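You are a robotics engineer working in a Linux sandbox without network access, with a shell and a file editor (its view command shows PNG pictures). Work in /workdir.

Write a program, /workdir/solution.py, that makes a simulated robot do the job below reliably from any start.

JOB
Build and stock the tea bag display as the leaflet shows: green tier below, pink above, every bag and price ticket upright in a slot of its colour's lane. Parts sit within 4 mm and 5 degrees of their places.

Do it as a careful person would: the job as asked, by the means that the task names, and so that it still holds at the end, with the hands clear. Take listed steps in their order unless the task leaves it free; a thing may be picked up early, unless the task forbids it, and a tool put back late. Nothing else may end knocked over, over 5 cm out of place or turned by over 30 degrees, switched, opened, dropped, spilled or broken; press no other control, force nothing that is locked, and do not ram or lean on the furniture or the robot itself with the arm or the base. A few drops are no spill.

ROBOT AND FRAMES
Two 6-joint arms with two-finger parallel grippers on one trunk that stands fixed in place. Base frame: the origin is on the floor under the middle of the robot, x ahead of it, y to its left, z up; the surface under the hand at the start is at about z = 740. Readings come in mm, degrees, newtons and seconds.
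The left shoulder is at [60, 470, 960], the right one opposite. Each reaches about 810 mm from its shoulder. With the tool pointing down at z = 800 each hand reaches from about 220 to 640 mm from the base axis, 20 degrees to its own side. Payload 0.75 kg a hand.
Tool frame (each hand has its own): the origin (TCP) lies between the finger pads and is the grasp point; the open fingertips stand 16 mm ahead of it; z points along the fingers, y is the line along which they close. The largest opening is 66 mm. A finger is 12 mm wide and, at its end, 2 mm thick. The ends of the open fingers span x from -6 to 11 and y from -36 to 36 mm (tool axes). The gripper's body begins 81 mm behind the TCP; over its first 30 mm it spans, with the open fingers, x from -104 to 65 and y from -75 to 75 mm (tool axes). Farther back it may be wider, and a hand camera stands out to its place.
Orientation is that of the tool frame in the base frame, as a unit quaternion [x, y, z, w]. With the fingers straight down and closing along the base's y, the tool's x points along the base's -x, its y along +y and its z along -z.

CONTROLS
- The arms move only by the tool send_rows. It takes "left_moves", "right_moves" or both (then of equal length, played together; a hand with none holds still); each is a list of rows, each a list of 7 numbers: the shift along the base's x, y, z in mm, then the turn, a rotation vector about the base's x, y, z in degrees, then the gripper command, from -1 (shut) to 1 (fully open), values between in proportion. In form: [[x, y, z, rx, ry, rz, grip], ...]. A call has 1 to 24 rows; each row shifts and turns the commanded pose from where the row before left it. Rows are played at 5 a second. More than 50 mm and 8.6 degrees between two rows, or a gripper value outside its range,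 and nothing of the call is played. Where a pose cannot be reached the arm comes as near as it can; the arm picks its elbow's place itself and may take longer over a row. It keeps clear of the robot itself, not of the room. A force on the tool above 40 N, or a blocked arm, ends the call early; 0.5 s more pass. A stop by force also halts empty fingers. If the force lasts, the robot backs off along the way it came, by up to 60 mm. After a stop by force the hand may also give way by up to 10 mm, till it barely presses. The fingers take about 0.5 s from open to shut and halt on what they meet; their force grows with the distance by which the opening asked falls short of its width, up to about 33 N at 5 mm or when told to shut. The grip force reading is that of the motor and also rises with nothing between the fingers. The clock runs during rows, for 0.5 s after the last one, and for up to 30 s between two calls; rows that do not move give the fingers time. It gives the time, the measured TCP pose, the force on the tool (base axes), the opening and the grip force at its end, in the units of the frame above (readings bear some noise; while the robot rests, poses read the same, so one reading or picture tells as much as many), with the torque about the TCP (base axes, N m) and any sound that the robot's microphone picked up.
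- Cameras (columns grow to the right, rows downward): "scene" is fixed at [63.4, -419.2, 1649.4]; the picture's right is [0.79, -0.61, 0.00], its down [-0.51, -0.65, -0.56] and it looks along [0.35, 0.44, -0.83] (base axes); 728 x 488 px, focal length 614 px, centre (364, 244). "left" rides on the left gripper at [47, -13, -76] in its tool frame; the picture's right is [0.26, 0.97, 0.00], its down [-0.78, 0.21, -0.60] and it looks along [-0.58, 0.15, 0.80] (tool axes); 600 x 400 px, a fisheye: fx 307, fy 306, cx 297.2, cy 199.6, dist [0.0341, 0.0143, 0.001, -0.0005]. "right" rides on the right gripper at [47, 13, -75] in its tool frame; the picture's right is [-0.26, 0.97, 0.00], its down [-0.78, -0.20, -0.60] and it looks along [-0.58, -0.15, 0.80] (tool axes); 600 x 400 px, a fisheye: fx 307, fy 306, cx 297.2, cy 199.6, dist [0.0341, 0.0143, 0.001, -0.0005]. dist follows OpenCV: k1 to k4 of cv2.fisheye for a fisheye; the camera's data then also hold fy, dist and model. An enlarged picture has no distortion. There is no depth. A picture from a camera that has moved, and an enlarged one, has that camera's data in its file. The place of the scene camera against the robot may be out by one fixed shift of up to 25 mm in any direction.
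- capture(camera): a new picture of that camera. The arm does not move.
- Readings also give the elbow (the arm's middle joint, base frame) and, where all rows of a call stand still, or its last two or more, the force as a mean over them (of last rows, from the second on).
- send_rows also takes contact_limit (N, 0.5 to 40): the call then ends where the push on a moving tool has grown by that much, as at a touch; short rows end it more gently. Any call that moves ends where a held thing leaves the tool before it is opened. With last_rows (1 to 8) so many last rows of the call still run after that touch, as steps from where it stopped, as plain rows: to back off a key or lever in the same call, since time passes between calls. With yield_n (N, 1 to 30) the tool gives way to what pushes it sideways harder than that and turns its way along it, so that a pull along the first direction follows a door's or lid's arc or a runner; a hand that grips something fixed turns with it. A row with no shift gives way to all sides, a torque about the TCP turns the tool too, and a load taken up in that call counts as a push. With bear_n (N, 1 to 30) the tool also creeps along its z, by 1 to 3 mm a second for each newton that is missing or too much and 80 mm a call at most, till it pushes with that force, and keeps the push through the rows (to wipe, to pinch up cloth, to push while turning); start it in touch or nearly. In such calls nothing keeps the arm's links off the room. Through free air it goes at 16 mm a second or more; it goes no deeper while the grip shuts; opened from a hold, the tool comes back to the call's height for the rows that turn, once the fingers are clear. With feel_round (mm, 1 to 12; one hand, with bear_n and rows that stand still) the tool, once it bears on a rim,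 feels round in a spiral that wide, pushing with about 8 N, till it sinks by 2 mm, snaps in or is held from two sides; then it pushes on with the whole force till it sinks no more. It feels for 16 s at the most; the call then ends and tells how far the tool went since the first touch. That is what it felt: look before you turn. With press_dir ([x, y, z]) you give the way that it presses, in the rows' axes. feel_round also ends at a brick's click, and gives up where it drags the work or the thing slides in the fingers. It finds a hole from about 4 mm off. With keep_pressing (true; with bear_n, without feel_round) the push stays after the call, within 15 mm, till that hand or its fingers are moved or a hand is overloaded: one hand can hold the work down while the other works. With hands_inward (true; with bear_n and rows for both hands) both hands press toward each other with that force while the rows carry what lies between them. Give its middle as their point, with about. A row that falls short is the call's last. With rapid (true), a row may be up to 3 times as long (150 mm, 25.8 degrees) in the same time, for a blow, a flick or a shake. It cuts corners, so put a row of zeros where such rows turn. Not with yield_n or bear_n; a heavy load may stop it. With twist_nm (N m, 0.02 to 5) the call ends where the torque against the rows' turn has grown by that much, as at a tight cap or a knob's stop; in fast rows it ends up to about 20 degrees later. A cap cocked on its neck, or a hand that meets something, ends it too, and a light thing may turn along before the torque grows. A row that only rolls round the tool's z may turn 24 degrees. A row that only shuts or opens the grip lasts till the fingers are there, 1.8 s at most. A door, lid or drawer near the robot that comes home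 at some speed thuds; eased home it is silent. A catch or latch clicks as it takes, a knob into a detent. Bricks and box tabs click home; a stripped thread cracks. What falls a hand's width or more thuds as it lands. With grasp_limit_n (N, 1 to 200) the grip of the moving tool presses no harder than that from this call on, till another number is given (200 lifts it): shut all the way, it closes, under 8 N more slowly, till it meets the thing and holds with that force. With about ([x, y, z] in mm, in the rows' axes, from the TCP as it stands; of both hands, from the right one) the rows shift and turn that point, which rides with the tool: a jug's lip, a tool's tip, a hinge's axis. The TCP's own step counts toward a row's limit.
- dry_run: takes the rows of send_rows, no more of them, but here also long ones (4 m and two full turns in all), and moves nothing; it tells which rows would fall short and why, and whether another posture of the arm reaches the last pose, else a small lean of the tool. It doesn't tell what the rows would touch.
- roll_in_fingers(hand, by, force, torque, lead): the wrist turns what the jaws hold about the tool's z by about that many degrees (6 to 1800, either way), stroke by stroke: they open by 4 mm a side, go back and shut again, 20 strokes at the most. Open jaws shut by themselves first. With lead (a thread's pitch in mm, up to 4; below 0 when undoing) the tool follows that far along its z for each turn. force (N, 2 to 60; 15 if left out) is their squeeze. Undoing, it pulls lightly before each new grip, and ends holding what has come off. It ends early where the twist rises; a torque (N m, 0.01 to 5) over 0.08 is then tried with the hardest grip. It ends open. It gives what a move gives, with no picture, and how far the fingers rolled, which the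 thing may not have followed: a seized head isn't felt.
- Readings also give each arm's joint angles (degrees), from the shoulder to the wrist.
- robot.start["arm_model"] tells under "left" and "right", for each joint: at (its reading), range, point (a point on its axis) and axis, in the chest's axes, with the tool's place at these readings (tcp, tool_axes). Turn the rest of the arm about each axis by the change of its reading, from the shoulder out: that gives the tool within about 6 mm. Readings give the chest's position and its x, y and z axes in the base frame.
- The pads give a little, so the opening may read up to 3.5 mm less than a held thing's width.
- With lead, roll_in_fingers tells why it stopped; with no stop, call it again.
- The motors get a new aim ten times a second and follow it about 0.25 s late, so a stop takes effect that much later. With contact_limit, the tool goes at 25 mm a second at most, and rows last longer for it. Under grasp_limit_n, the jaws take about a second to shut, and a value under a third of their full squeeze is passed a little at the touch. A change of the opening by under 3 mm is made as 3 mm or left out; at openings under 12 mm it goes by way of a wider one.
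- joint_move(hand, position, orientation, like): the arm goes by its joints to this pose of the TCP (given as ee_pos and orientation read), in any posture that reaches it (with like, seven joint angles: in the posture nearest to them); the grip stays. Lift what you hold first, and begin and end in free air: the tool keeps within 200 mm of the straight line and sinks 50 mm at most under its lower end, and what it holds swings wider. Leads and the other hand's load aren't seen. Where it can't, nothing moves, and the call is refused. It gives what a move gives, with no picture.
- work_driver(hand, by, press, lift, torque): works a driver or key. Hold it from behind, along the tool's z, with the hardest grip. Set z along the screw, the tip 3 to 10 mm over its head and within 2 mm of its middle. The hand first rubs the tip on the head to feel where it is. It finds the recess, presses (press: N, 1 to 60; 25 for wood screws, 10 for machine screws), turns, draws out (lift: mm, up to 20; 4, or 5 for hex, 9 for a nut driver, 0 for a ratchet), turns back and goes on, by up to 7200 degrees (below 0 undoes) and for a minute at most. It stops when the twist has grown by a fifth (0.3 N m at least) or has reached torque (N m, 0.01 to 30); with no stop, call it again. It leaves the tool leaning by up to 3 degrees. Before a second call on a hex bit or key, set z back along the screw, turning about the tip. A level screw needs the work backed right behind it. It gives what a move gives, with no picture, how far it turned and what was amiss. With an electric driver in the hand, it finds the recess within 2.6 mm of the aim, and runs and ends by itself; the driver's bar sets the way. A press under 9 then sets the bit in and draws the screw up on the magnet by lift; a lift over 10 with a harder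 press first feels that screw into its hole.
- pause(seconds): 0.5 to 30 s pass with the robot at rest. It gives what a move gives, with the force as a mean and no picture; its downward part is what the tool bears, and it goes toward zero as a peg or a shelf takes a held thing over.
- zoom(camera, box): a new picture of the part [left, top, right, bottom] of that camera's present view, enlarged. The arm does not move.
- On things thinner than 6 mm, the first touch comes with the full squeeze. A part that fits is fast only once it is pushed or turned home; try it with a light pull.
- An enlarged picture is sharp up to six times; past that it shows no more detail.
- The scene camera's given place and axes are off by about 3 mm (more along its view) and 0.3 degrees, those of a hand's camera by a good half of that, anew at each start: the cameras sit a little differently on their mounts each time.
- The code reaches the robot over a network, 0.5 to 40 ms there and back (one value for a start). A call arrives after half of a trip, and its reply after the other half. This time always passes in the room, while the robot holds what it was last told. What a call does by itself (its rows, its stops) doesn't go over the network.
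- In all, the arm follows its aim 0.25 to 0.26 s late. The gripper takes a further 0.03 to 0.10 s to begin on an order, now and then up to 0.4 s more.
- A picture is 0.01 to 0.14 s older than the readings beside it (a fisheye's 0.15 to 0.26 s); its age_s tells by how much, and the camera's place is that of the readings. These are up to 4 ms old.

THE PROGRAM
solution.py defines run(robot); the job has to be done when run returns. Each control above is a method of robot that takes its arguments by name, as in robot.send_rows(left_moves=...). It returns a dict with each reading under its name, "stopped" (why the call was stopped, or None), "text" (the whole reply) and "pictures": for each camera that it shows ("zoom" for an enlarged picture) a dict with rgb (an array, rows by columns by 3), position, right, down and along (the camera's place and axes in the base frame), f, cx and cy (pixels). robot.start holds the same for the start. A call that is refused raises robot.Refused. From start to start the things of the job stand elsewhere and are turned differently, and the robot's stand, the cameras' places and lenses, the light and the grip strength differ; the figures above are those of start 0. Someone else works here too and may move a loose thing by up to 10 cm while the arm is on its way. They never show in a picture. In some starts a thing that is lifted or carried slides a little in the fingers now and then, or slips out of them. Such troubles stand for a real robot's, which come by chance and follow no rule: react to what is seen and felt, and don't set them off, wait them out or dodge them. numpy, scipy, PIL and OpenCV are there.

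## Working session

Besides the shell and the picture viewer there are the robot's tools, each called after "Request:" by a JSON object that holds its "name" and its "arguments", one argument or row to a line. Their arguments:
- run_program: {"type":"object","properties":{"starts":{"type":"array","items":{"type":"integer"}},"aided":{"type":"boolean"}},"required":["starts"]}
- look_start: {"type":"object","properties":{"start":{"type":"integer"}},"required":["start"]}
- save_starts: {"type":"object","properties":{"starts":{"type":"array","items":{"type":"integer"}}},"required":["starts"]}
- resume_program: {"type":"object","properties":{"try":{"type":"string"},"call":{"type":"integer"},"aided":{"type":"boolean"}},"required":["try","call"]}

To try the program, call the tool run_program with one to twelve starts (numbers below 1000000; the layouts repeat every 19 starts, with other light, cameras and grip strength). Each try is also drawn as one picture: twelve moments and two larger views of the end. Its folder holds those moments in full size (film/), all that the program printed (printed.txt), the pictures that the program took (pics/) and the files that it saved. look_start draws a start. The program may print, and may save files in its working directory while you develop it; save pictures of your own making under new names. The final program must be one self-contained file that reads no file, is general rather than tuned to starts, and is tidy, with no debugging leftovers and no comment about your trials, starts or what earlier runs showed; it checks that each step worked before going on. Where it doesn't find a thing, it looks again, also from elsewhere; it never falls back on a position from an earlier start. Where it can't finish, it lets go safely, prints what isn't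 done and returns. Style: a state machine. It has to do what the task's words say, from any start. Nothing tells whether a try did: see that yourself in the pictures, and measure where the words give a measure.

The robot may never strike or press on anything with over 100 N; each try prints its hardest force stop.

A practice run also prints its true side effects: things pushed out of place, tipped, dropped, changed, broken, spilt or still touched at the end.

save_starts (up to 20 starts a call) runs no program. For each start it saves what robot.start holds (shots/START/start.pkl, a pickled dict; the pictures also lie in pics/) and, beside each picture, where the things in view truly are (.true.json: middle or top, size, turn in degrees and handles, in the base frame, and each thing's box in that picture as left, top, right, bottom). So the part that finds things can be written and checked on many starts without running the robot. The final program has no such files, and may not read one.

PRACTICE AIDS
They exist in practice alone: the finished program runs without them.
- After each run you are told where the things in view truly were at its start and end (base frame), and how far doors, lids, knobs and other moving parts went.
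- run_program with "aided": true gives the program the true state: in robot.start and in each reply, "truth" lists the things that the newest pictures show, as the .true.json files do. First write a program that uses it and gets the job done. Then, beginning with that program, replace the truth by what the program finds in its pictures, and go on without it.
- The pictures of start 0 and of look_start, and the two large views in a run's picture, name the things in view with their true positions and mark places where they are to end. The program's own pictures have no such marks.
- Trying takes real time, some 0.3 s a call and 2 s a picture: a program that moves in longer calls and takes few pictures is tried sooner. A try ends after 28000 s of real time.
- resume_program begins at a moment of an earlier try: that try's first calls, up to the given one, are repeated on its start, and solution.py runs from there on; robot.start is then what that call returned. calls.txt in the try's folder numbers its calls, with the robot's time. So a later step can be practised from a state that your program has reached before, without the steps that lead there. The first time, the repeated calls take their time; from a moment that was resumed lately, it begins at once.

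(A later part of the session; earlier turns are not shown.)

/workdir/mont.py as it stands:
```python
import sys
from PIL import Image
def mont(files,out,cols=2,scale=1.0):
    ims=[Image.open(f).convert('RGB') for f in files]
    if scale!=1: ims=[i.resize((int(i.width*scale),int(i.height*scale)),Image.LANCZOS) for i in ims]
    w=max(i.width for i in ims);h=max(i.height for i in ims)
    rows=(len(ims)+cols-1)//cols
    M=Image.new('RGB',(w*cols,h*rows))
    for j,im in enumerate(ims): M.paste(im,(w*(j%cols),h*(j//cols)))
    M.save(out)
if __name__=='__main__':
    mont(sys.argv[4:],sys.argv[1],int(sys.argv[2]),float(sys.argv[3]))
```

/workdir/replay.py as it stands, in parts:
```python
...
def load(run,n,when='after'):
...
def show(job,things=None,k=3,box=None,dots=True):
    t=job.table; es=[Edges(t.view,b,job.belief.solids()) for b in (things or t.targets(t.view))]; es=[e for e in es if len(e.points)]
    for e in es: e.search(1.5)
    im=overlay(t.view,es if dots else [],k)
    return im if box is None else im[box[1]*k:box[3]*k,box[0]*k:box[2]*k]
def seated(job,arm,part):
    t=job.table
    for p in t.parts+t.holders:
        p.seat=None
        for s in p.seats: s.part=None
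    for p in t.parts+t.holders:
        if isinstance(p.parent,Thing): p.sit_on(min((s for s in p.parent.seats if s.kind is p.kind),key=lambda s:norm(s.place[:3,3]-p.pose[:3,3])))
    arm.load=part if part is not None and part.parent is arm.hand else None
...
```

```bash
cd /workdir && L=runs/023_start107/log.txt; n=$(grep -n "^TASK" $L | sed -n 8p | cut -d: -f1); sed -n "${n},+72p" $L | cut -c1-230 | sed 's/  */ /g'
```

```text
TASK left blue tea bag from [397.8 187.3 746. ] to [ 338.9 -131.9 762.5] Grip(tilt=28, camera_above=True, offset=0) cost 5.7 t=354.7
 move c195 r by [ -68.9 -533.9 227.1] off [-1.4 1.4 2.3 -0.4 -0.3 0. ] f [ 4.4 -0.6 1.7] o 27.6 
 move c197 l by [ 131.6 -311.4 -244.3] off [-1.3 0. -0.8 0.1 0.1 -0.2] f [-0.2 -0.3 1.6] o 27.6 
 look 41 c198 0.1s hand [ 0.4 0.8 -0. -0.2 -0.1 -0. ] all [350 360] part [36 37] seat [-0.3 -0. 0. 0. -0.1 -0. ] 
 grasp c198
 move c199 l by [ 1.1 -1. -34.1] off [-1.2 -0.7 -0.8 -0.1 0.2 -0.4] f [1.3 0.3 2.9] o 27.6 
 opening 7.3 22.6
 lift c200
 move c201 l by [-0. -0. 35.] off [ 0.1 0.1 -2.4 0.1 0.1 0.2] f [-0.4 1. -3.8] o 7.3 
 look 42 c202 0.2s hand [-0. -0.2 -0. -0.2 -0.1 -0.1] all [339 373] part [16 25] inhand [-0.1 0. 2.6 0. -0. -0. ] sd [0.5 0.9 0.5] BAD yellow price ticket[13 29]
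 carry c202
 move c205 l by [ -56.6 -318.5 17.9] off [-1.2 0.6 -0.7 -0. -0.2 -0.3] f [-4.6 9.2 0.3] o 7.3 
 align c205
 look 43 c206 0.2s hand [-0.4 -0.3 0.4 -0.1 -0.2 -0.1] all [381 404] part [20 25] inhand [-0. 0.1 2.4 0. -0. -0.1] sd [0.5 0.9 0.4] 
 move c207 l by [ 1.8 -0.3 -9.6] off [ 1.5 1.2 -1. 0.1 0.2 0.4] f [-7.8 11.8 2.1] o 7.3 
 move c208 l by [-1.5 -1.2 1.1] off [ 0.9 0.2 -1.1 0.2 -0. 0. ] f [-3. 5.7 1.5] o 7.3 
 insert c208
 move c209 l by [ -0.9 -0.2 -12. ] off [ 0.6 -4.1 9. -1.3 -0.4 0. ] f [ 2.5 -4. 7.5] o 7.3 
 unjam c209
 move c210 l by [-0.7 4.1 14.1] off [-0.2 1.7 -4.6 0.5 0.3 0.2] f [ 0.7 0.1 -3.6] o 7.3 
 align c210
 look 44 c211 0.2s hand [-0.1 0. -0.5 -0.1 -0.1 -0.1] all [380 401] part [22 24] inhand [-0. -0.2 2. 0.6 -0. -0. ] sd [0.5 2.5 0.7] 
 move c212 l by [ 0.2 -1.4 -4.5] off [ 0.7 -0.6 0.2 0.1 0.1 0.1] f [ 6.1 -12.8 0.1] o 7.3 
 insert c212
 move c213 l by [ -0.7 0.5 -12. ] off [ 0.5 0.4 7.2 -0.5 -0.2 0. ] f [ 4. -8.6 0.7] o 7.3 
 move c214 l by [ -0.5 -0.4 -12. ] off [ 0.8 -2.9 9.8 -1.3 -0.7 -0.1] f [ 1.1 -1.9 8. ] o 7.3 
 unjam c214
 move c215 l by [-0.8 2.9 16.8] off [-1.2 -0.6 1.3 -0.2 0.1 -0.1] f [ 0.9 -1. -3.4] o 7.3 
 align c215
 look 45 c216 0.2s hand [-0.1 -0. 0. -0.1 -0.1 -0.1] all [376 392] part [20 22] inhand [ 0. -0.7 1.9 1.2 -0.1 0.1] sd [0.5 3.2 0.8] 
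 move c217 l by [ 1.3 2.6 -11.4] off [ 0.1 0.4 -1.4 0.2 -0.1 -0.2] f [ 6.2 -12.4 -1.1] o 7.3 
 insert c217
 move c218 l by [ -0.1 -0.4 -12. ] off [ 0. -2.1 5. -0.6 0.1 0.3] f [ 1. -3.7 6.3] o 7.3 
 move c219 l by [ -0. 2.1 -12. ] off [-0.6 -4.9 10. -1.4 -0.3 0.1] f [ 0.9 -3.5 8.9] o 7.3 
 unjam c219
 move c220 l by [ 0.6 4.9 20.4] off [ 0.6 0.5 2.1 -0.2 -0.2 -0. ] f [ 1.4 -3.5 -3.1] o 7.3 
 align c220
 look 46 c221 0.2s hand [-0.1 0.2 -0.1 -0. -0.1 -0.1] all [379 412] part [18 26] inhand [ 0. -1.7 1.3 2. -0.1 0.1] sd [0.5 3.7 0.8] 
 move c222 l by [ -0.5 -2.8 -11.3] off [ 1.1 -0.2 -2.1 0.3 -0. 0. ] f [-0.6 0. 1.6] o 7.3 
 insert c222
 move c223 l by [ -1.2 0.2 -12. ] off [ 1.3 -1. 3.3 -0.1 0.1 0.1] f [ 3.3 -4. 5.9] o 7.3 
 move c224 l by [ -1.3 1. -11.7] off [ 0.6 -4.6 8.9 -1.4 -0.5 0.1] f [ 5.4 -10.3 7.1] o 7.3 
 move c225 l by [-0.6 4.6 -2.9] off [-1.6 -1.4 1.9 -0.2 0.1 -0.2] f [-1.5 0.5 5.3] o 7.3 
 move c226 l by [ 1.6 1.4 -1.9] off [-0.8 -1.5 2.1 -0.3 0.3 0.1] f [-5.5 6.8 4. ] o 7.3 
 move c227 l by [ 0.8 1.5 -2.1] off [-1.1 -1.1 2.2 -0.6 -0.2 -0.2] f [ 7.3 -14.4 1.8] o 7.3 
 move c228 l by [ 1.1 1.1 -2.2] off [ 0.4 -0.8 4.4 -0.3 -0.1 -0. ] f [-2.1 4. 1.2] o 7.3 
 release c228
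 move c230 l by [ 0. 0. 35.] off [ 1.3 0.9 -6.5 0.6 -0.1 0.1] f [-1.2 1. -3.8] o 28.3 
 verify c230
 look 47 c231 0.2s hand [ 0.5 -0.1 -0.3 -0.1 -0.1 -0.1] all [332 491] part [22 48] seat [ 0.2 -2.8 0. 0. -0.1 -0.1] BAD green tier[134 255] blue tea bag[22 48] blue tea bag[ 8 19]
 judge blue tea bag [-0.1 -2.9 3.1 5.8 0.2 2.5] [42 49] err 8.7 6.4 REDO
TASK right blue tea bag from [ 338.2 -134.6 765.6] to [ 338.3 -131.8 762.5] Grip(tilt=8, camera_above=True, offset=0) cost 4.3 t=428.5
 move c234 l by [-71.5 631.7 221.7] off [-0.6 -1.7 -0. 0.5 -0. 0.3] f [ 2.9 -0.2 0.9] o 28.3 
 move c236 r by [ 72. 350.7 -226.8] off [ 1.5 -1. -1.1 -0.2 0.1 -0.1] f [ 0.7 -0.3 2.8] o 27.6 
 look 48 c237 0.1s hand [-0. 0.4 0.1 0.1 -0.1 0.1] all [404 475] part [37 46] seat [ 0.5 -13.2 1.7 6.1 0.1 2.8] 
 grasp c237
 move c238 r by [ -1.6 4. -34.9] off [-0.1 0.1 -1.3 -0.1 0.1 0.3] f [1.9 0. 3.1] o 27.6 
 opening 7.3 23.4
 lift c239
 move c240 r by [ 0. -0. 35.] off [ 0.4 0.4 -0.3 -0.2 0.1 -0.1] f [ 0.4 -0.4 -4.3] o 7.3 
 look 49 c241 0.2s hand [ 0.4 -0.1 -0.2 0.2 -0.1 0.1] all [359 419] part [20 37] inhand [-0. 0.7 2.1 0.3 0.1 0.1] sd [0.5 0.9 0.5] BAD blue tea bag[20 37]
 carry c241
 move c243 r by [-1.5 12.4 -1.7] off [-1.3 0.3 -0.9 0.3 0.2 0.2] f [-4.4 -6.1 0. ] o 7.3 
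 align c243
 look 50 c244 0.2s hand [-0.1 -0.2 0.4 0. -0.1 0.1] all [331 386] part [13 30] inhand [-0.1 0.7 2.1 0.4 0.1 0.1] sd [0.5 0.9 0.4] BAD blue tea bag[13 30]
 move c245 r by [ 1.5 -0.1 -9.5] off [-1.4 0.3 -1. 0.1 -0.1 0.3] f [0.7 0.1 2.3] o 7.3 
 insert c245
 move c246 r by [ 1.4 -0.3 -12. ] off [ 0.3 -0.1 -1.4 -0.1 0.3 -0.3] f [0.3 0.2 2.8] o 7.3 
 move c247 r by [-0.2 0.1 -8. ] off [ 1.9 -0.3 5.9 -0.2 -0.3 0. ] f [-0.4 -4.2 17. ] o 7.3 
 move c248 r by [-1.9 0.3 -3. ] off [ 1.9 -0.4 3.1 -0.2 -0.3 0. ] f [ 1.6 -1.7 10.9] o 7.3 
 move c249 r by [-1.9 0.4 -3.1] off [ 0.7 -0.6 2.8 0. -0. -0.2] f [-3.7 -6.3 9.1] o 7.3 
 release c249
 move c251 r by [-0. 0. 35.] off [-0.1 1.6 0.3 -0.3 -0.2 -0.1] f [ 1.7 -0.7 -3.2] o 28.3 
```

```bash
cd /workdir && python3 mont.py m.png 3 0.9 runs/023_start107/L0{43,44,46,47,48,51,64,65,66}.jpg
```

```text
(no output)
```

View /workdir/m.png

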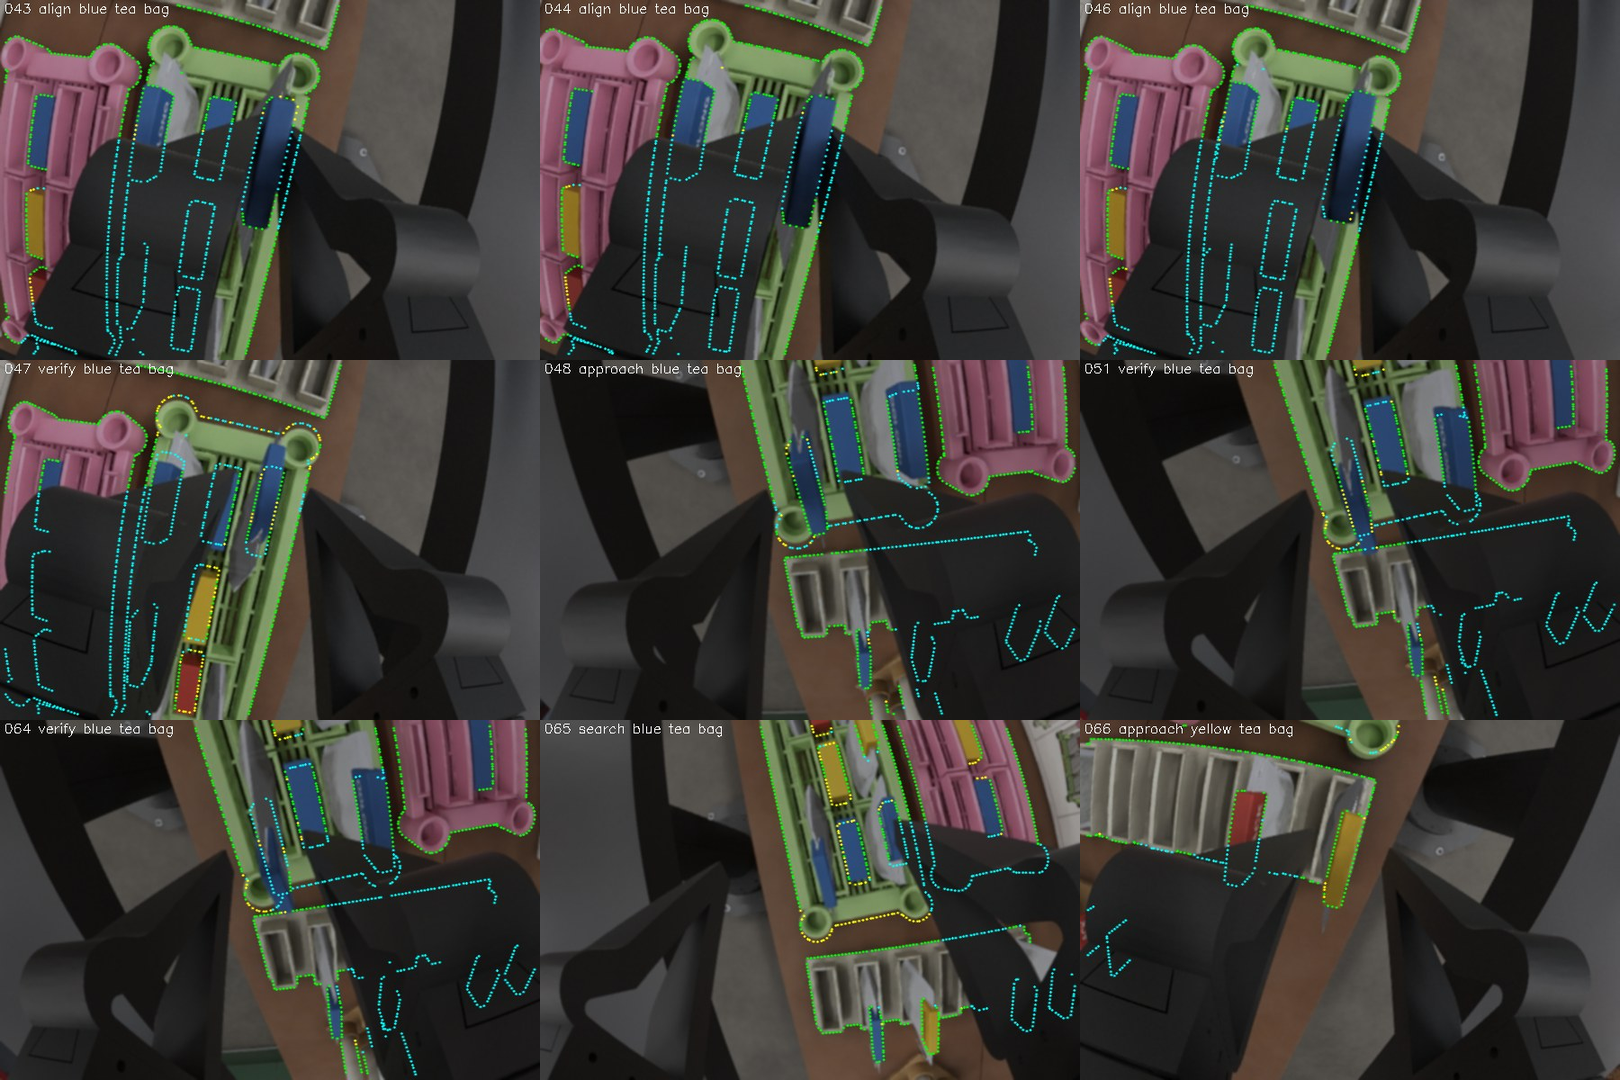

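```bash
cd /workdir && cat src/b_vision.py | sed -n 1,465p
```

```text
# ---------------------------------------------------------------- pictures

# Each material covers a short stretch of the (r, g) chromaticity plane.
HUES = {
    "pink": ((0.385, 0.285), (0.505, 0.210)),
    "green": ((0.336, 0.385), (0.335, 0.460)),
    "red": ((0.540, 0.235), (0.700, 0.160)),
    "yellow": ((0.425, 0.405), (0.550, 0.390)),
    "blue": ((0.250, 0.315), (0.150, 0.300)),
    "brown": ((0.415, 0.324), (0.480, 0.316)),
    "white": ((0.325, 0.328), (0.360, 0.338)),
}
MATERIALS = list(HUES) + ["black", "hidden"]
BLACK, HIDDEN = MATERIALS.index("black"), MATERIALS.index("hidden")
WHITE, BROWN = MATERIALS.index("white"), MATERIALS.index("brown")


def hue_table():
    grid = np.stack(np.meshgrid(*[np.arange(256) / 320] * 2, indexing="ij"), -1)
    far = []
    for a, b in HUES.values():
        a, along = np.array(a), np.subtract(b, a)
        t = np.clip((grid - a) @ along / (along @ along), 0, 1)
        far.append((((grid - a - t[..., None] * along) * (1, 1.5)) ** 2).sum(-1))
    far = np.stack(far, -1)
    weight = np.exp(-(far - far.min(-1, keepdims=True)) / (2 * 0.022 ** 2))
    return (weight / weight.sum(-1, keepdims=True)).astype(np.float32)


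HUE_TABLE = hue_table()


def white_balance(rgb):
    """Channel gains that make the room's grey surfaces neutral."""
    x = cv2.blur(rgb.astype(np.float32), (5, 5))[::3, ::3].reshape(-1, 3)
    x = x[(x.min(1) > 40) & (x.max(1) < 240)]
    cast, centre = np.log(x[:, [0, 2]] / x[:, [1]]), np.zeros(2)
    for reach in (0.25, 0.15, 0.1, 0.06, 0.06):
        near = cast[np.linalg.norm(cast - centre, axis=1) < reach]
        if len(near):
            centre = np.median(near, 0)
    return np.exp([-centre[0], 0, -centre[1]]).astype(np.float32)


def camera_pose(picture):
    axes = np.column_stack([picture[k] for k in ("right", "down", "along")])
    return pose(picture["position"], Rotation.from_matrix(axes).as_matrix())


class View:
    """One picture, taken by a camera that rides on the body `mount` at `local`."""

    def __init__(self, picture, gains, mount, local):
        self.mount, self.local = mount, local
        self.focal = np.array([picture["f"], picture.get("fy", picture["f"])])
        self.centre = np.array([picture["cx"], picture["cy"]]) - 0.5
        self.dist = picture["dist"] if picture.get("model") == "fisheye" else None
        self.image = cv2.GaussianBlur(picture["rgb"].astype(np.float32) * gains, (0, 0), 0.7)
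        self.size = np.array(self.image.shape[1::-1])
        total = self.image.sum(2) + 1e-3
        index = np.clip(self.image[..., :2] / total[..., None] * 320 + 0.5, 0, 255).astype(int)
        share = HUE_TABLE[index[..., 0], index[..., 1]]
        browns = total[share[..., BROWN] > 0.6]
        self.light = float(np.median(browns)) if len(browns) > 500 else float(np.mean(total)) * 0.7
        bright = np.clip((total / self.light - 0.85) / 0.35, 0, 1)
        lit = np.clip((total / self.light - 0.15) / 0.15, 0, 1)
        share *= lit[..., None]
        black = share[..., WHITE] * (1 - bright) + 1 - lit
        share[..., WHITE] *= bright
        self.share = np.dstack([share, black])

    def pose(self):
        return self.mount.world() @ self.local

    def pixels(self, points):
        """Pixels of points given in the camera's frame."""
        if self.dist is None:
            flat = points[..., :2] / np.maximum(points[..., 2:], 1e-3)
        else:
            side = np.linalg.norm(points[..., :2], axis=-1, keepdims=True) + 1e-9
            angle = np.arctan2(side, points[..., 2:])
            flat = points[..., :2] / side * self._bend(angle)
        return flat * self.focal + self.centre

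    def _bend(self, angle):
        return angle * np.polyval([*self.dist[::-1], 1], angle ** 2)

    def project(self, points):
        return self.pixels(apply(inverse(self.pose()), points))

    def rays(self, pixels):
        """Unit directions, in base axes, through pixels."""
        flat = (np.asarray(pixels, float) - self.centre) / self.focal
        side = np.linalg.norm(flat, axis=-1, keepdims=True) + 1e-9
        angle = np.arctan(side)
        if self.dist is not None:
            for _ in range(6):
                angle = angle * side / self._bend(angle)
        return np.concatenate([flat / side * np.sin(angle), np.cos(angle)], -1) @ self.pose()[:3, :3].T

    def on_level(self, pixels, height):
        rays, eye = self.rays(pixels), self.pose()[:3, 3]
        return eye + rays * ((height - eye[2]) / np.minimum(rays[..., 2:], -1e-3))

    def holds(self, pixels, margin=2):
        return ((pixels > margin) & (pixels < self.size - 1 - margin)).all(-1)

    def may_show(self, body):
        to_body = apply(body.world(), body.shape.middle) - self.pose()[:3, 3]
        middle, corner = self.rays([self.size / 2, (0, 0)])
        half_view = np.arccos(middle @ corner) + np.arcsin(min(body.shape.radius / norm(to_body), 1))
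        return np.arccos(middle @ unit(to_body)) < half_view

    def share_at(self, pixels, material):
        """How much each pixel looks like its material (nothing outside the picture)."""
        at = np.clip(np.rint(pixels), 0, self.size - 1).astype(int)
        return self.share[at[..., 1], at[..., 0], material] * self.holds(pixels, 0)


# ---------------------------------------------------------------- solids

class Shape:
    """A rigid shape of boxes and of cylinders along its z, each of one material.

    A primitive whose `sharp` is False hides what is behind it but offers no edges.
    """

    def __init__(self, spacing=2.0):
        self.spacing = spacing
        self.boxes, self.cylinders, self._rims = [], [], []

    def box(self, xs, ys, zs, material, sharp=True):
        low, high = np.sort(np.array([xs, ys, zs], float), axis=1).T
        material = MATERIALS.index(material)
        self.boxes.append((*low, *high, material))
        for axis in range(3 if sharp else 0):
            a, b = np.eye(3)[[(axis + 1) % 3, (axis + 2) % 3]]
            along = np.eye(3)[axis]
            for first in (a, -a):
                for second in (b, -b):
                    edge = (low + high) / 2 + (first + second) * (high - low) / 2
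                    points = edge + self._marks(high[axis] - low[axis])[:, None] * along
                    self._rim(points, first, second, material)
        return self

    def cylinder(self, x, y, radius, zs, material, sharp=True):
        material = MATERIALS.index(material)
        self.cylinders.append((x, y, radius, *zs, material, sharp))
        if sharp:
            angle = np.linspace(0, 2 * np.pi, int(2 * np.pi * radius / self.spacing), endpoint=False)
            out = np.column_stack([np.cos(angle), np.sin(angle), 0 * angle])
            for z, face in zip(zs, (-UP, UP)):
                self._rim(out * radius + (x, y, z), out, face, material)
        return self

    def _marks(self, length):
        count = int(round((length - 2) / self.spacing))
        return (np.arange(count) - (count - 1) / 2) * self.spacing

    def _rim(self, points, first, second, material):
        faces = [np.broadcast_to(f, points.shape) for f in (first, second)]
        self._rims.append(np.column_stack([points, *faces, np.full(len(points), material)]))

    def done(self):
        self.boxes = np.array(self.boxes).reshape(-1, 7)
        self.cylinders = np.array(self.cylinders, float).reshape(-1, 7)
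        self.rims = np.concatenate(self._rims + [np.zeros((0, 10))])
        c = self.cylinders
        self.lows = np.vstack([self.boxes[:, :3], np.column_stack([c[:, :2] - c[:, 2:3], c[:, 3]])])
        self.highs = np.vstack([self.boxes[:, 3:6], np.column_stack([c[:, :2] + c[:, 2:3], c[:, 4]])])
        self.low, self.high = self.lows.min(0), self.highs.max(0)
        self.middle, self.radius = (self.low + self.high) / 2, norm(self.high - self.low) / 2
        self.materials = np.r_[self.boxes[:, 6], c[:, 5]].astype(int)
        return self

    def outline(self, eye):
        """Points, tangents, outward directions and materials of the outlines seen from eye."""
        points, first, second = self.rims[:, :3], self.rims[:, 3:6], self.rims[:, 6:9]
        keep = ((points - eye) * first).sum(1) * ((points - eye) * second).sum(1) < 0
        found = [np.column_stack([points, np.cross(first, second), first + second, self.rims[:, 9]])[keep]]
        for x, y, radius, z0, z1, material, sharp in self.cylinders:
            away = np.hypot(eye[0] - x, eye[1] - y)
            heights = self._marks(z1 - z0) + (z0 + z1) / 2
            for sign in (1, -1) if sharp and away > radius else ():
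                angle = np.arctan2(eye[1] - y, eye[0] - x) + sign * np.arccos(radius / away)
                out = np.array([np.cos(angle), np.sin(angle), 0])
                line = np.tile([*(out * radius + (x, y, 0)), *UP, *out, material], (len(heights), 1))
                line[:, 2] = heights
                found.append(line)
        return np.concatenate(found)

    def cast(self, eye, rays):
        """Distance to, and material of, the first hit of each ray (in the shape's frame)."""
        safe = np.where(np.abs(rays) < 1e-9, 1e-9, rays)[:, None]
        a, b = (self.lows - eye) / safe, (self.highs - eye) / safe
        enter, leave = np.minimum(a, b).max(2), np.maximum(a, b).min(2)
        if len(self.cylinders):
            n = len(self.boxes)
            off = eye[:2] - self.cylinders[:, :2]
            flat = (rays[:, :2] ** 2).sum(1)[:, None] + 1e-12
            half = rays[:, :2] @ off.T
            root = half ** 2 - flat * ((off ** 2).sum(1) - self.cylinders[:, 2] ** 2)
            width = np.sqrt(np.maximum(root, 0))
            enter[:, n:] = np.maximum(enter[:, n:], (-half - width) / flat)
            leave[:, n:] = np.where(root > 0, np.minimum(leave[:, n:], (-half + width) / flat), -1)
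        enter = np.where((enter < leave) & (enter > 0), enter, np.inf)
        return enter.min(1), self.materials[enter.argmin(1)]


class Body:
    """Something with an uncertain pose: a part, a hand or a camera. It may ride on a parent."""

    unknowns = 6

    def __init__(self, name, shape, place, parent=None):
        self.name, self.shape, self.pose, self.parent = name, shape, place, parent
        self.columns, self.found = None, True

    def world(self):
        return self.pose if self.parent is None else self.parent.world() @ self.pose

    def place(self):
        return self.world()[:3, 3]

    def follows(self, other):
        return self is other or (self.parent is not None and self.parent.follows(other))

    def state(self):
        return self.pose

    def set_state(self, state, step):
        self.pose = state @ pose(step[:3], from_rotvec(step[3:]))

    def own_twists(self):
        """The motion (speed of the base's origin, spin) that each unknown causes."""
        world = self.world()
        axes = np.radians(world[:3, :3].T)
        return np.block([[world[:3, :3].T, np.zeros((3, 3))], [np.cross(world[:3, 3], axes), axes]]).T

    def twists(self, width):
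        out = np.zeros((6, width)) if self.parent is None else self.parent.twists(width)
        out[:, self.columns] = self.own_twists()
        return out


def cast(bodies, eye, rays):
    """Distance, material and index of the body that each ray meets first."""
    depth = np.full(len(rays), np.inf)
    material, owner = np.full(len(rays), BROWN), np.full(len(rays), -1)
    for index, body in enumerate(bodies):
        world = body.world()
        to_middle = apply(world, body.shape.middle) - eye
        near = np.flatnonzero(to_middle @ to_middle - (rays @ to_middle) ** 2 < body.shape.radius ** 2)
        if len(near):
            hit, met = body.shape.cast(apply(inverse(world), eye), rays[near] @ world[:3, :3])
            first = hit < depth[near]
            depth[near[first]], material[near[first]], owner[near[first]] = hit[first], met[first], index
    return depth, material, owner


# ---------------------------------------------------------------- fitting shapes to pictures

class Edges:
    """The colour edges that one body should show in one view, and where they were found."""

    def __init__(self, view, body, bodies, spacing=4.0):
        self.view, self.body = view, body
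        world, eye = body.world(), view.pose()[:3, 3]
        line = body.shape.outline(apply(inverse(world), eye))
        points = apply(world, line[:, :3])
        at = view.project(points)
        along = view.project(points + line[:, 3:6] @ world[:3, :3].T * 0.5) - at
        out = view.project(points + line[:, 6:9] @ world[:3, :3].T * 0.5) - at
        length = np.linalg.norm(along, axis=1) + 1e-9
        normal = along[:, ::-1] * (1, -1) / length[:, None]
        normal *= np.sign((normal * out).sum(1))[:, None]
        cover = np.cumsum(np.minimum(length * 2 * body.shape.spacing, spacing)) // spacing
        keep = np.flatnonzero(view.holds(at, 5) & (np.diff(cover, prepend=-1) > 0))
        sides = np.concatenate([at[keep] + normal[keep] * offset for offset in (-1.5, 2.5, 0.2)])
        depth, met, _ = (x.reshape(3, -1) for x in cast(bodies, eye, view.rays(sides)))
        material, far = line[keep, 9].astype(int), np.linalg.norm(points[keep] - eye, axis=1)
        seen = (met[0] == material) & (met[1] != material) & (met[1] < BLACK) & (depth[2] > far - 4)
        keep = keep[seen]
        self.points, self.normal, self.material = line[keep, :3], normal[keep], material[seen]
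        self.scale = view.focal[0] / float(np.median(far[seen])) if len(keep) else 1.0
        self.found = np.zeros((len(keep), 2))
        self.weight = np.zeros(len(keep))

    def predicted(self):
        return self.view.project(apply(self.body.world(), self.points))

    def contrast(self, at):
        """How clearly the material ends at the pixels `at`, going outward."""
        return (self.view.share_at(at - self.normal * 2, self.material)
                - self.view.share_at(at + self.normal * 2, self.material))

    def search(self, millimetres):
        self.reach = reach = int(np.clip(millimetres * self.scale, 3, 40))
        steps = np.arange(-reach, reach + 1)
        at = self.predicted() + steps[:, None, None] * self.normal
        score = self.contrast(at) * (1 - 0.5 * (steps[:, None] / reach) ** 2)
        best = score.argmax(0)
        rough = at[best, np.arange(len(best))]
        fine = np.arange(-3.5, 3.6, 0.5)
        grid = (rough + fine[:, None, None] * self.normal).astype(np.float32)
        colours = cv2.remap(self.view.image, grid[..., 0], grid[..., 1], cv2.INTER_LINEAR,
                            borderMode=cv2.BORDER_REPLICATE)
        slope = np.maximum((np.diff(colours, axis=0) * (colours[-2] - colours[1])).sum(2), 0)
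        slope = np.maximum(slope - 0.4 * slope.max(0), 0) + 1e-9
        self.found = rough + ((slope * (fine[1:, None] - 0.25)).sum(0) / slope.sum(0))[:, None] * self.normal
        clear = self.view.share_at(rough + self.normal * 3.5, BLACK) < 0.6
        self.weight = (self.contrast(rough) > 0.4) * clear * 1.0

    def misses(self):
        return ((self.predicted() - self.found) * self.normal).sum(1)

    def normal_equations(self, tightness):
        """Information about, and pull on, the body's motion against the camera."""
        points = apply(self.body.world(), self.points)
        at = self.view.project(points + np.vstack([np.zeros(3), np.eye(3) * 0.01])[:, None])
        misses = ((at[0] - self.found) * self.normal).sum(1)
        slope = ((at[1:] - at[0]) * self.normal).sum(2).T / 0.01
        slope = np.hstack([slope, np.cross(points, slope)])
        weight = self.weight / (1 + (misses / (self.reach * tightness)) ** 2) ** 2 / (1.2 + (0.5 * self.scale) ** 2)
        return slope.T @ (slope * weight[:, None]), slope.T @ (weight * misses)

    def tally(self):
        """How many points agree with the picture, of those that nothing dark hides."""
        good = (np.abs(self.misses()) < max(1.5, 0.6 * self.scale)) & (self.weight > 0)
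        at = self.predicted()
        dark = np.maximum(*(self.view.share_at(at + self.normal * side, BLACK) for side in (-2, 3.5))) > 0.6
        return np.array([good.sum(), (good | ~dark).sum()])


class Belief:
    """The poses of all bodies and their joint covariance (mm, degrees): an iterated Kalman filter."""

    def __init__(self):
        self.bodies, self.cov = [], np.zeros((0, 0))

    def add(self, body, spread):
        body.columns = np.arange(body.unknowns) + len(self.cov)
        self.cov = np.pad(self.cov, (0, body.unknowns))
        self.bodies.append(body)
        self.loosen(body, spread)
        return body

    def loosen(self, body, spread, pivot=None):
        """Adds doubt along and about the body's own axes; the turns are about the pivot."""
        root = np.diag(np.asarray(spread, float))
        if pivot is not None:
            root[:3, 3:] = np.cross(pivot, np.radians(root[3:, 3:])).T
        self.cov[np.ix_(body.columns, body.columns)] += root @ root.T

    def fade(self, body, keep):
        self.cov[body.columns] *= keep
        self.cov[:, body.columns] *= keep

    def put(self, body, place, parent, spread, pivot=None):
        body.pose, body.parent = place, parent
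        self.fade(body, 0.0)
        self.loosen(body, spread, pivot)

    def doubt(self, body, against, point):
        """Spread (mm, base axes) of a point that rides on one body, as seen from another."""
        twists = body.twists(len(self.cov)) - against.twists(len(self.cov))
        slope = twists[:3] + np.cross(twists[3:].T, point).T
        return np.sqrt(np.diag(slope @ self.cov @ slope.T))

    def solids(self):
        return [b for b in self.bodies if b.shape is not None and b.found]

    def snapshot(self):
        return [(b.state(), b.parent) for b in self.bodies], self.cov.copy()

    def restore(self, snapshot):
        states, cov = snapshot
        self.cov = cov.copy()
        for body, (state, parent) in zip(self.bodies, states):
            body.parent = parent
            body.set_state(state, np.zeros(body.unknowns))

    def fit(self, views, targets, reaches=(4, 2, 1), first_guess=None):
        """Lays the targets onto their edges in the views; returns each target's tally."""
        origins, width = [b.state() for b in self.bodies], len(self.cov)
        state = np.zeros(width) if first_guess is None else first_guess
        for reach in reaches:
            self._set(origins, state)
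            self.edges = [Edges(view, body, self.solids()) for view in views for body in targets
                          if view.may_show(body)]
            self.edges = [e for e in self.edges if len(e.points)]
            for edges in self.edges:
                edges.search(reach)
            for tightness in (0.6, 0.4, 0.3):
                information, pull = np.zeros((width, width)), np.zeros(width)
                for edges in self.edges:
                    twists = edges.body.twists(width) - edges.view.mount.twists(width)
                    square, slope = edges.normal_equations(tightness)
                    information += twists.T @ square @ twists
                    pull += twists.T @ slope
                used = np.flatnonzero(information.any(0))
                information = information[np.ix_(used, used)]
                gain = self.cov[:, used] @ np.linalg.inv(np.eye(len(used)) + information @ self.cov[np.ix_(used, used)])
                state = gain @ (information @ state[used] - pull[used])
                self._set(origins, state)
        self.cov = self.cov - gain @ information @ self.cov[used]
        self.cov = (self.cov + self.cov.T) / 2
        return {b: sum((e.tally() for e in self.edges if e.body is b), np.zeros(2, int)) for b in targets}

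    def _set(self, origins, state):
        for body, origin in zip(self.bodies, origins):
            body.set_state(origin, state[body.columns])

    def swing(self, view, targets, degrees):
        """A first guess for `fit`: the turn of the view's mount that lays the most edges in place."""
        edges = [e for e in (Edges(view, body, self.solids(), 9.0) for body in targets) if len(e.points)]
        camera, step = view.pose(), np.degrees(3 / view.focal[0])
        swings = np.arange(-int(degrees / step), int(degrees / step) + 1) * step
        pans = np.stack(np.meshgrid(swings, swings), -1).reshape(-1, 2)
        best, best_turn = 0.0, np.eye(3)
        for roll in np.arange(-int(degrees / 1.5), int(degrees / 1.5) + 1) * 1.5:
            turns = from_rotvec(np.column_stack([pans, np.full(len(pans), roll)]))
            score = np.zeros(len(pans))
            for e in edges:
                score += e.contrast(view.pixels(apply(inverse(camera) @ e.body.world(), e.points) @ turns)).sum(1)
            if score.max() > best:
                best, best_turn = score.max(), turns[score.argmax()]
        change = view.local @ pose(rot=best_turn) @ inverse(view.local)
        guess = np.zeros(len(self.cov))
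        guess[view.mount.columns] = np.r_[change[:3, 3], rotvec(change[:3, :3])]
        return guess


def candidates(views, marks, area, yaws, count=4, step=4.0):
    """Poses on the table where the views show the marks' materials, the best first.

    A mark is (x, y, z, materials, weight); area is (x from, x to, y from, y to).
    """
    border = int(max(np.hypot(m[0], m[1]) for m in marks) / step) + 2
    xs, ys = (np.arange(area[i] - border * step, area[i + 1] + border * step, step) for i in (0, 2))
    grid = np.stack(np.meshgrid(xs, ys, [TABLE_Z], indexing="ij"), -1)[:, :, 0]
    maps = {}
    for z, materials in {m[2:4] for m in marks}:
        shown, open_to_view = 0, 1e-3
        for view in views:
            at = view.project(grid + UP * z)
            shown = shown + sum(view.share_at(at, MATERIALS.index(m)) for m in materials)
            open_to_view = open_to_view + view.holds(at, 0) - view.share_at(at, BLACK)
        maps[z, materials] = shown / np.maximum(open_to_view, 0.7)
    rows, columns = len(xs) - 2 * border, len(ys) - 2 * border
    scores = np.zeros((len(yaws), rows, columns), np.float32)
    for score, yaw in zip(scores, yaws):
        rot = turn("z", yaw)[:2, :2]
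        for x, y, z, materials, weight in marks:
            i, j = np.rint(rot @ (x, y) / step).astype(int) + border
            score += weight * maps[z, materials][i:i + rows, j:j + columns]
    scores /= sum(max(m[4], 0) for m in marks)
    found = []
    for _ in range(count):
        k, i, j = np.unravel_index(scores.argmax(), scores.shape)
        found.append((float(scores[k, i, j]), flat_pose(xs[i + border], ys[j + border], TABLE_Z, yaws[k])))
        scores[:, max(i - 4, 0):i + 5, max(j - 4, 0):j + 5] = -1
    return found
```

```bash
cd /workdir && cat replay.py; cat t_tier.py; cat ed.py; cat py
```

```text
"""rebuilds the belief and the view of one look of a run"""
from dev import *
exec(src())
np.set_printoptions(suppress=True,linewidth=220,precision=2)
def six(a): return np.r_[a[:3,3],rotvec(a[:3,:3])]
class Stub:
    Refused=Exception
    def __init__(s,st): s.start=st
_D={}
def dump(run):
    if run not in _D: _D[run]=pickle.load(open(f'runs/{run}/dump.pkl','rb'))
    return _D[run]
def picfile(run,n):
    fs=sorted((f for f in glob.glob(f'runs/{run}/pics/*.png') if not os.path.basename(f).startswith('000') and ('left' in f or 'right' in f)),key=lambda f:int(os.path.basename(f).split('_')[0]))
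    return fs[n]
def load(run,n,when='after'):
    D=dump(run); L=D['looks'][n]; st=D.get('start') or pickle.load(open(f'shots/{int(run.split("start")[1])%19}/start.pkl','rb'))
    job=Job(Stub(st)); B=job.belief; states,cov=L[when]
    for a,q in zip(job.arms,L['joints']): a.joints=q
    B.restore(([(s,None if p is None else B.bodies[p]) for s,p in states],cov.astype(float)))
    for b,f,name in zip(B.bodies,L['found'],L['names']):
        b.found=f
        if isinstance(b,Thing) and b.kind in (BAG,TICKET) and name.split()[0] in TAGS: b.colour=name.split()[0]; b.shape=part_shape(b.kind,b.colour)
    arm=job.arms[HANDS.index(L['side'])]; arm.mount,arm.gains,arm.opening=L['mount'],L['gains'],L['opening']
    job.table.view=View(loadpic(picfile(run,n)),arm.gains,arm.camera,np.eye(4))
    job.table.tallies=collections.defaultdict(lambda:np.zeros(2,int))
    return job,arm,(B.bodies[L['part']] if L['part'] is not None else None)
def show(job,things=None,k=3,box=None,dots=True):
    t=job.table; es=[Edges(t.view,b,job.belief.solids()) for b in (things or t.targets(t.view))]; es=[e for e in es if len(e.points)]
    for e in es: e.search(1.5)
    im=overlay(t.view,es if dots else [],k)
    return im if box is None else im[box[1]*k:box[3]*k,box[0]*k:box[2]*k]
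def seated(job,arm,part):
    t=job.table
    for p in t.parts+t.holders:
        p.seat=None
        for s in p.seats: s.part=None
    for p in t.parts+t.holders:
        if isinstance(p.parent,Thing): p.sit_on(min((s for s in p.parent.seats if s.kind is p.kind),key=lambda s:norm(s.place[:3,3]-p.pose[:3,3])))
    arm.load=part if part is not None and part.parent is arm.hand else None
def runs(args): return sum((sorted(os.path.basename(p) for p in glob.glob(f'runs/{a}*')) for a in args),[])
from replay import *
rng=np.random.default_rng(0)
A,Lf,M,ML=[],[],[],[]
for run in runs(sys.argv[1:]):
  for n,L in enumerate(dump(run)['looks']):
    if L['state'] not in('approach','lift') or 'tier' not in L['names'][L['part']]: continue
    for k in range(2):
        job,arm,part=load(run,n,'before'); seated(job,arm,part); t=job.table; d=rng.uniform(15,100)*rng.choice([-1,1])*k
        part.pose=part.pose@pose((rng.uniform(-4,4)*k,d,0)); t.register(arm)
        if L['state']=='approach' : t.recheck(part,False)
        g,w=t.tally([part]); ((A,M) if L['state']=='approach' else (Lf,ML))[k].append((round(float(g/max(w,1)),2),int(w),f'{run[1:3]}_{run[9:]}:{n}{part.colour[0]}' if k==0 else round(d)))
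print(len(A),'appr',sorted(A)[:12]); print('moved',sorted(M)[::-1][:12]); print('lift',sorted(Lf)[:14]); print('moved',sorted(ML)[::-1][:12])
def sub(f,a,b):
    f=f'src/{f}.py'; s=open(f).read(); assert s.count(a)==1,(f,a,s.count(a)); open(f,'w').write(s.replace(a,b))
#!/bin/bash
rm -f /tmp/m.png; cd /workdir; PYTHONPATH=/workdir:$PYTHONPATH python3 "$@"
```

```bash
cd /workdir && cat > t1.py <<'E'
from replay import *
ims=[]
for n in (41,42,43,46,47):
    job,arm,part=load('023_start107',n); seated(job,arm,part)
    ims.append(show(job,k=3,box=(200,20,400,280),dots=False))
    ims.append(show(job,k=3,box=(200,20,400,280)))
im=np.vstack([np.hstack(ims[0::2]),np.hstack(ims[1::2])])
cv2.imwrite('m.png',cv2.resize(im,None,fx=.66,fy=.66,interpolation=cv2.INTER_AREA))
E
./py t1.py; sed -n '/def overlay/,/^def /p' dev.py
```

```text
def overlay(view,edges,k=1,crop=None):
    im=np.clip(view.image*min(200/view.light,1.6),0,255).astype(np.uint8)
    if k!=1: im=cv2.resize(im,None,fx=k,fy=k,interpolation=cv2.INTER_CUBIC)
    for e in edges:
        if e.view is not view: continue
        m=e.misses()
        for p,w,d in zip(e.predicted(),e.weight,m):
            c=(0,255,0) if w and abs(d)<1.5 else (255,255,0) if w else (0,255,255)
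            cv2.circle(im,tuple(np.rint(((p+.5)*k-.5)*16).astype(int)),12,c,-1,cv2.LINE_AA,4)
    return im
```

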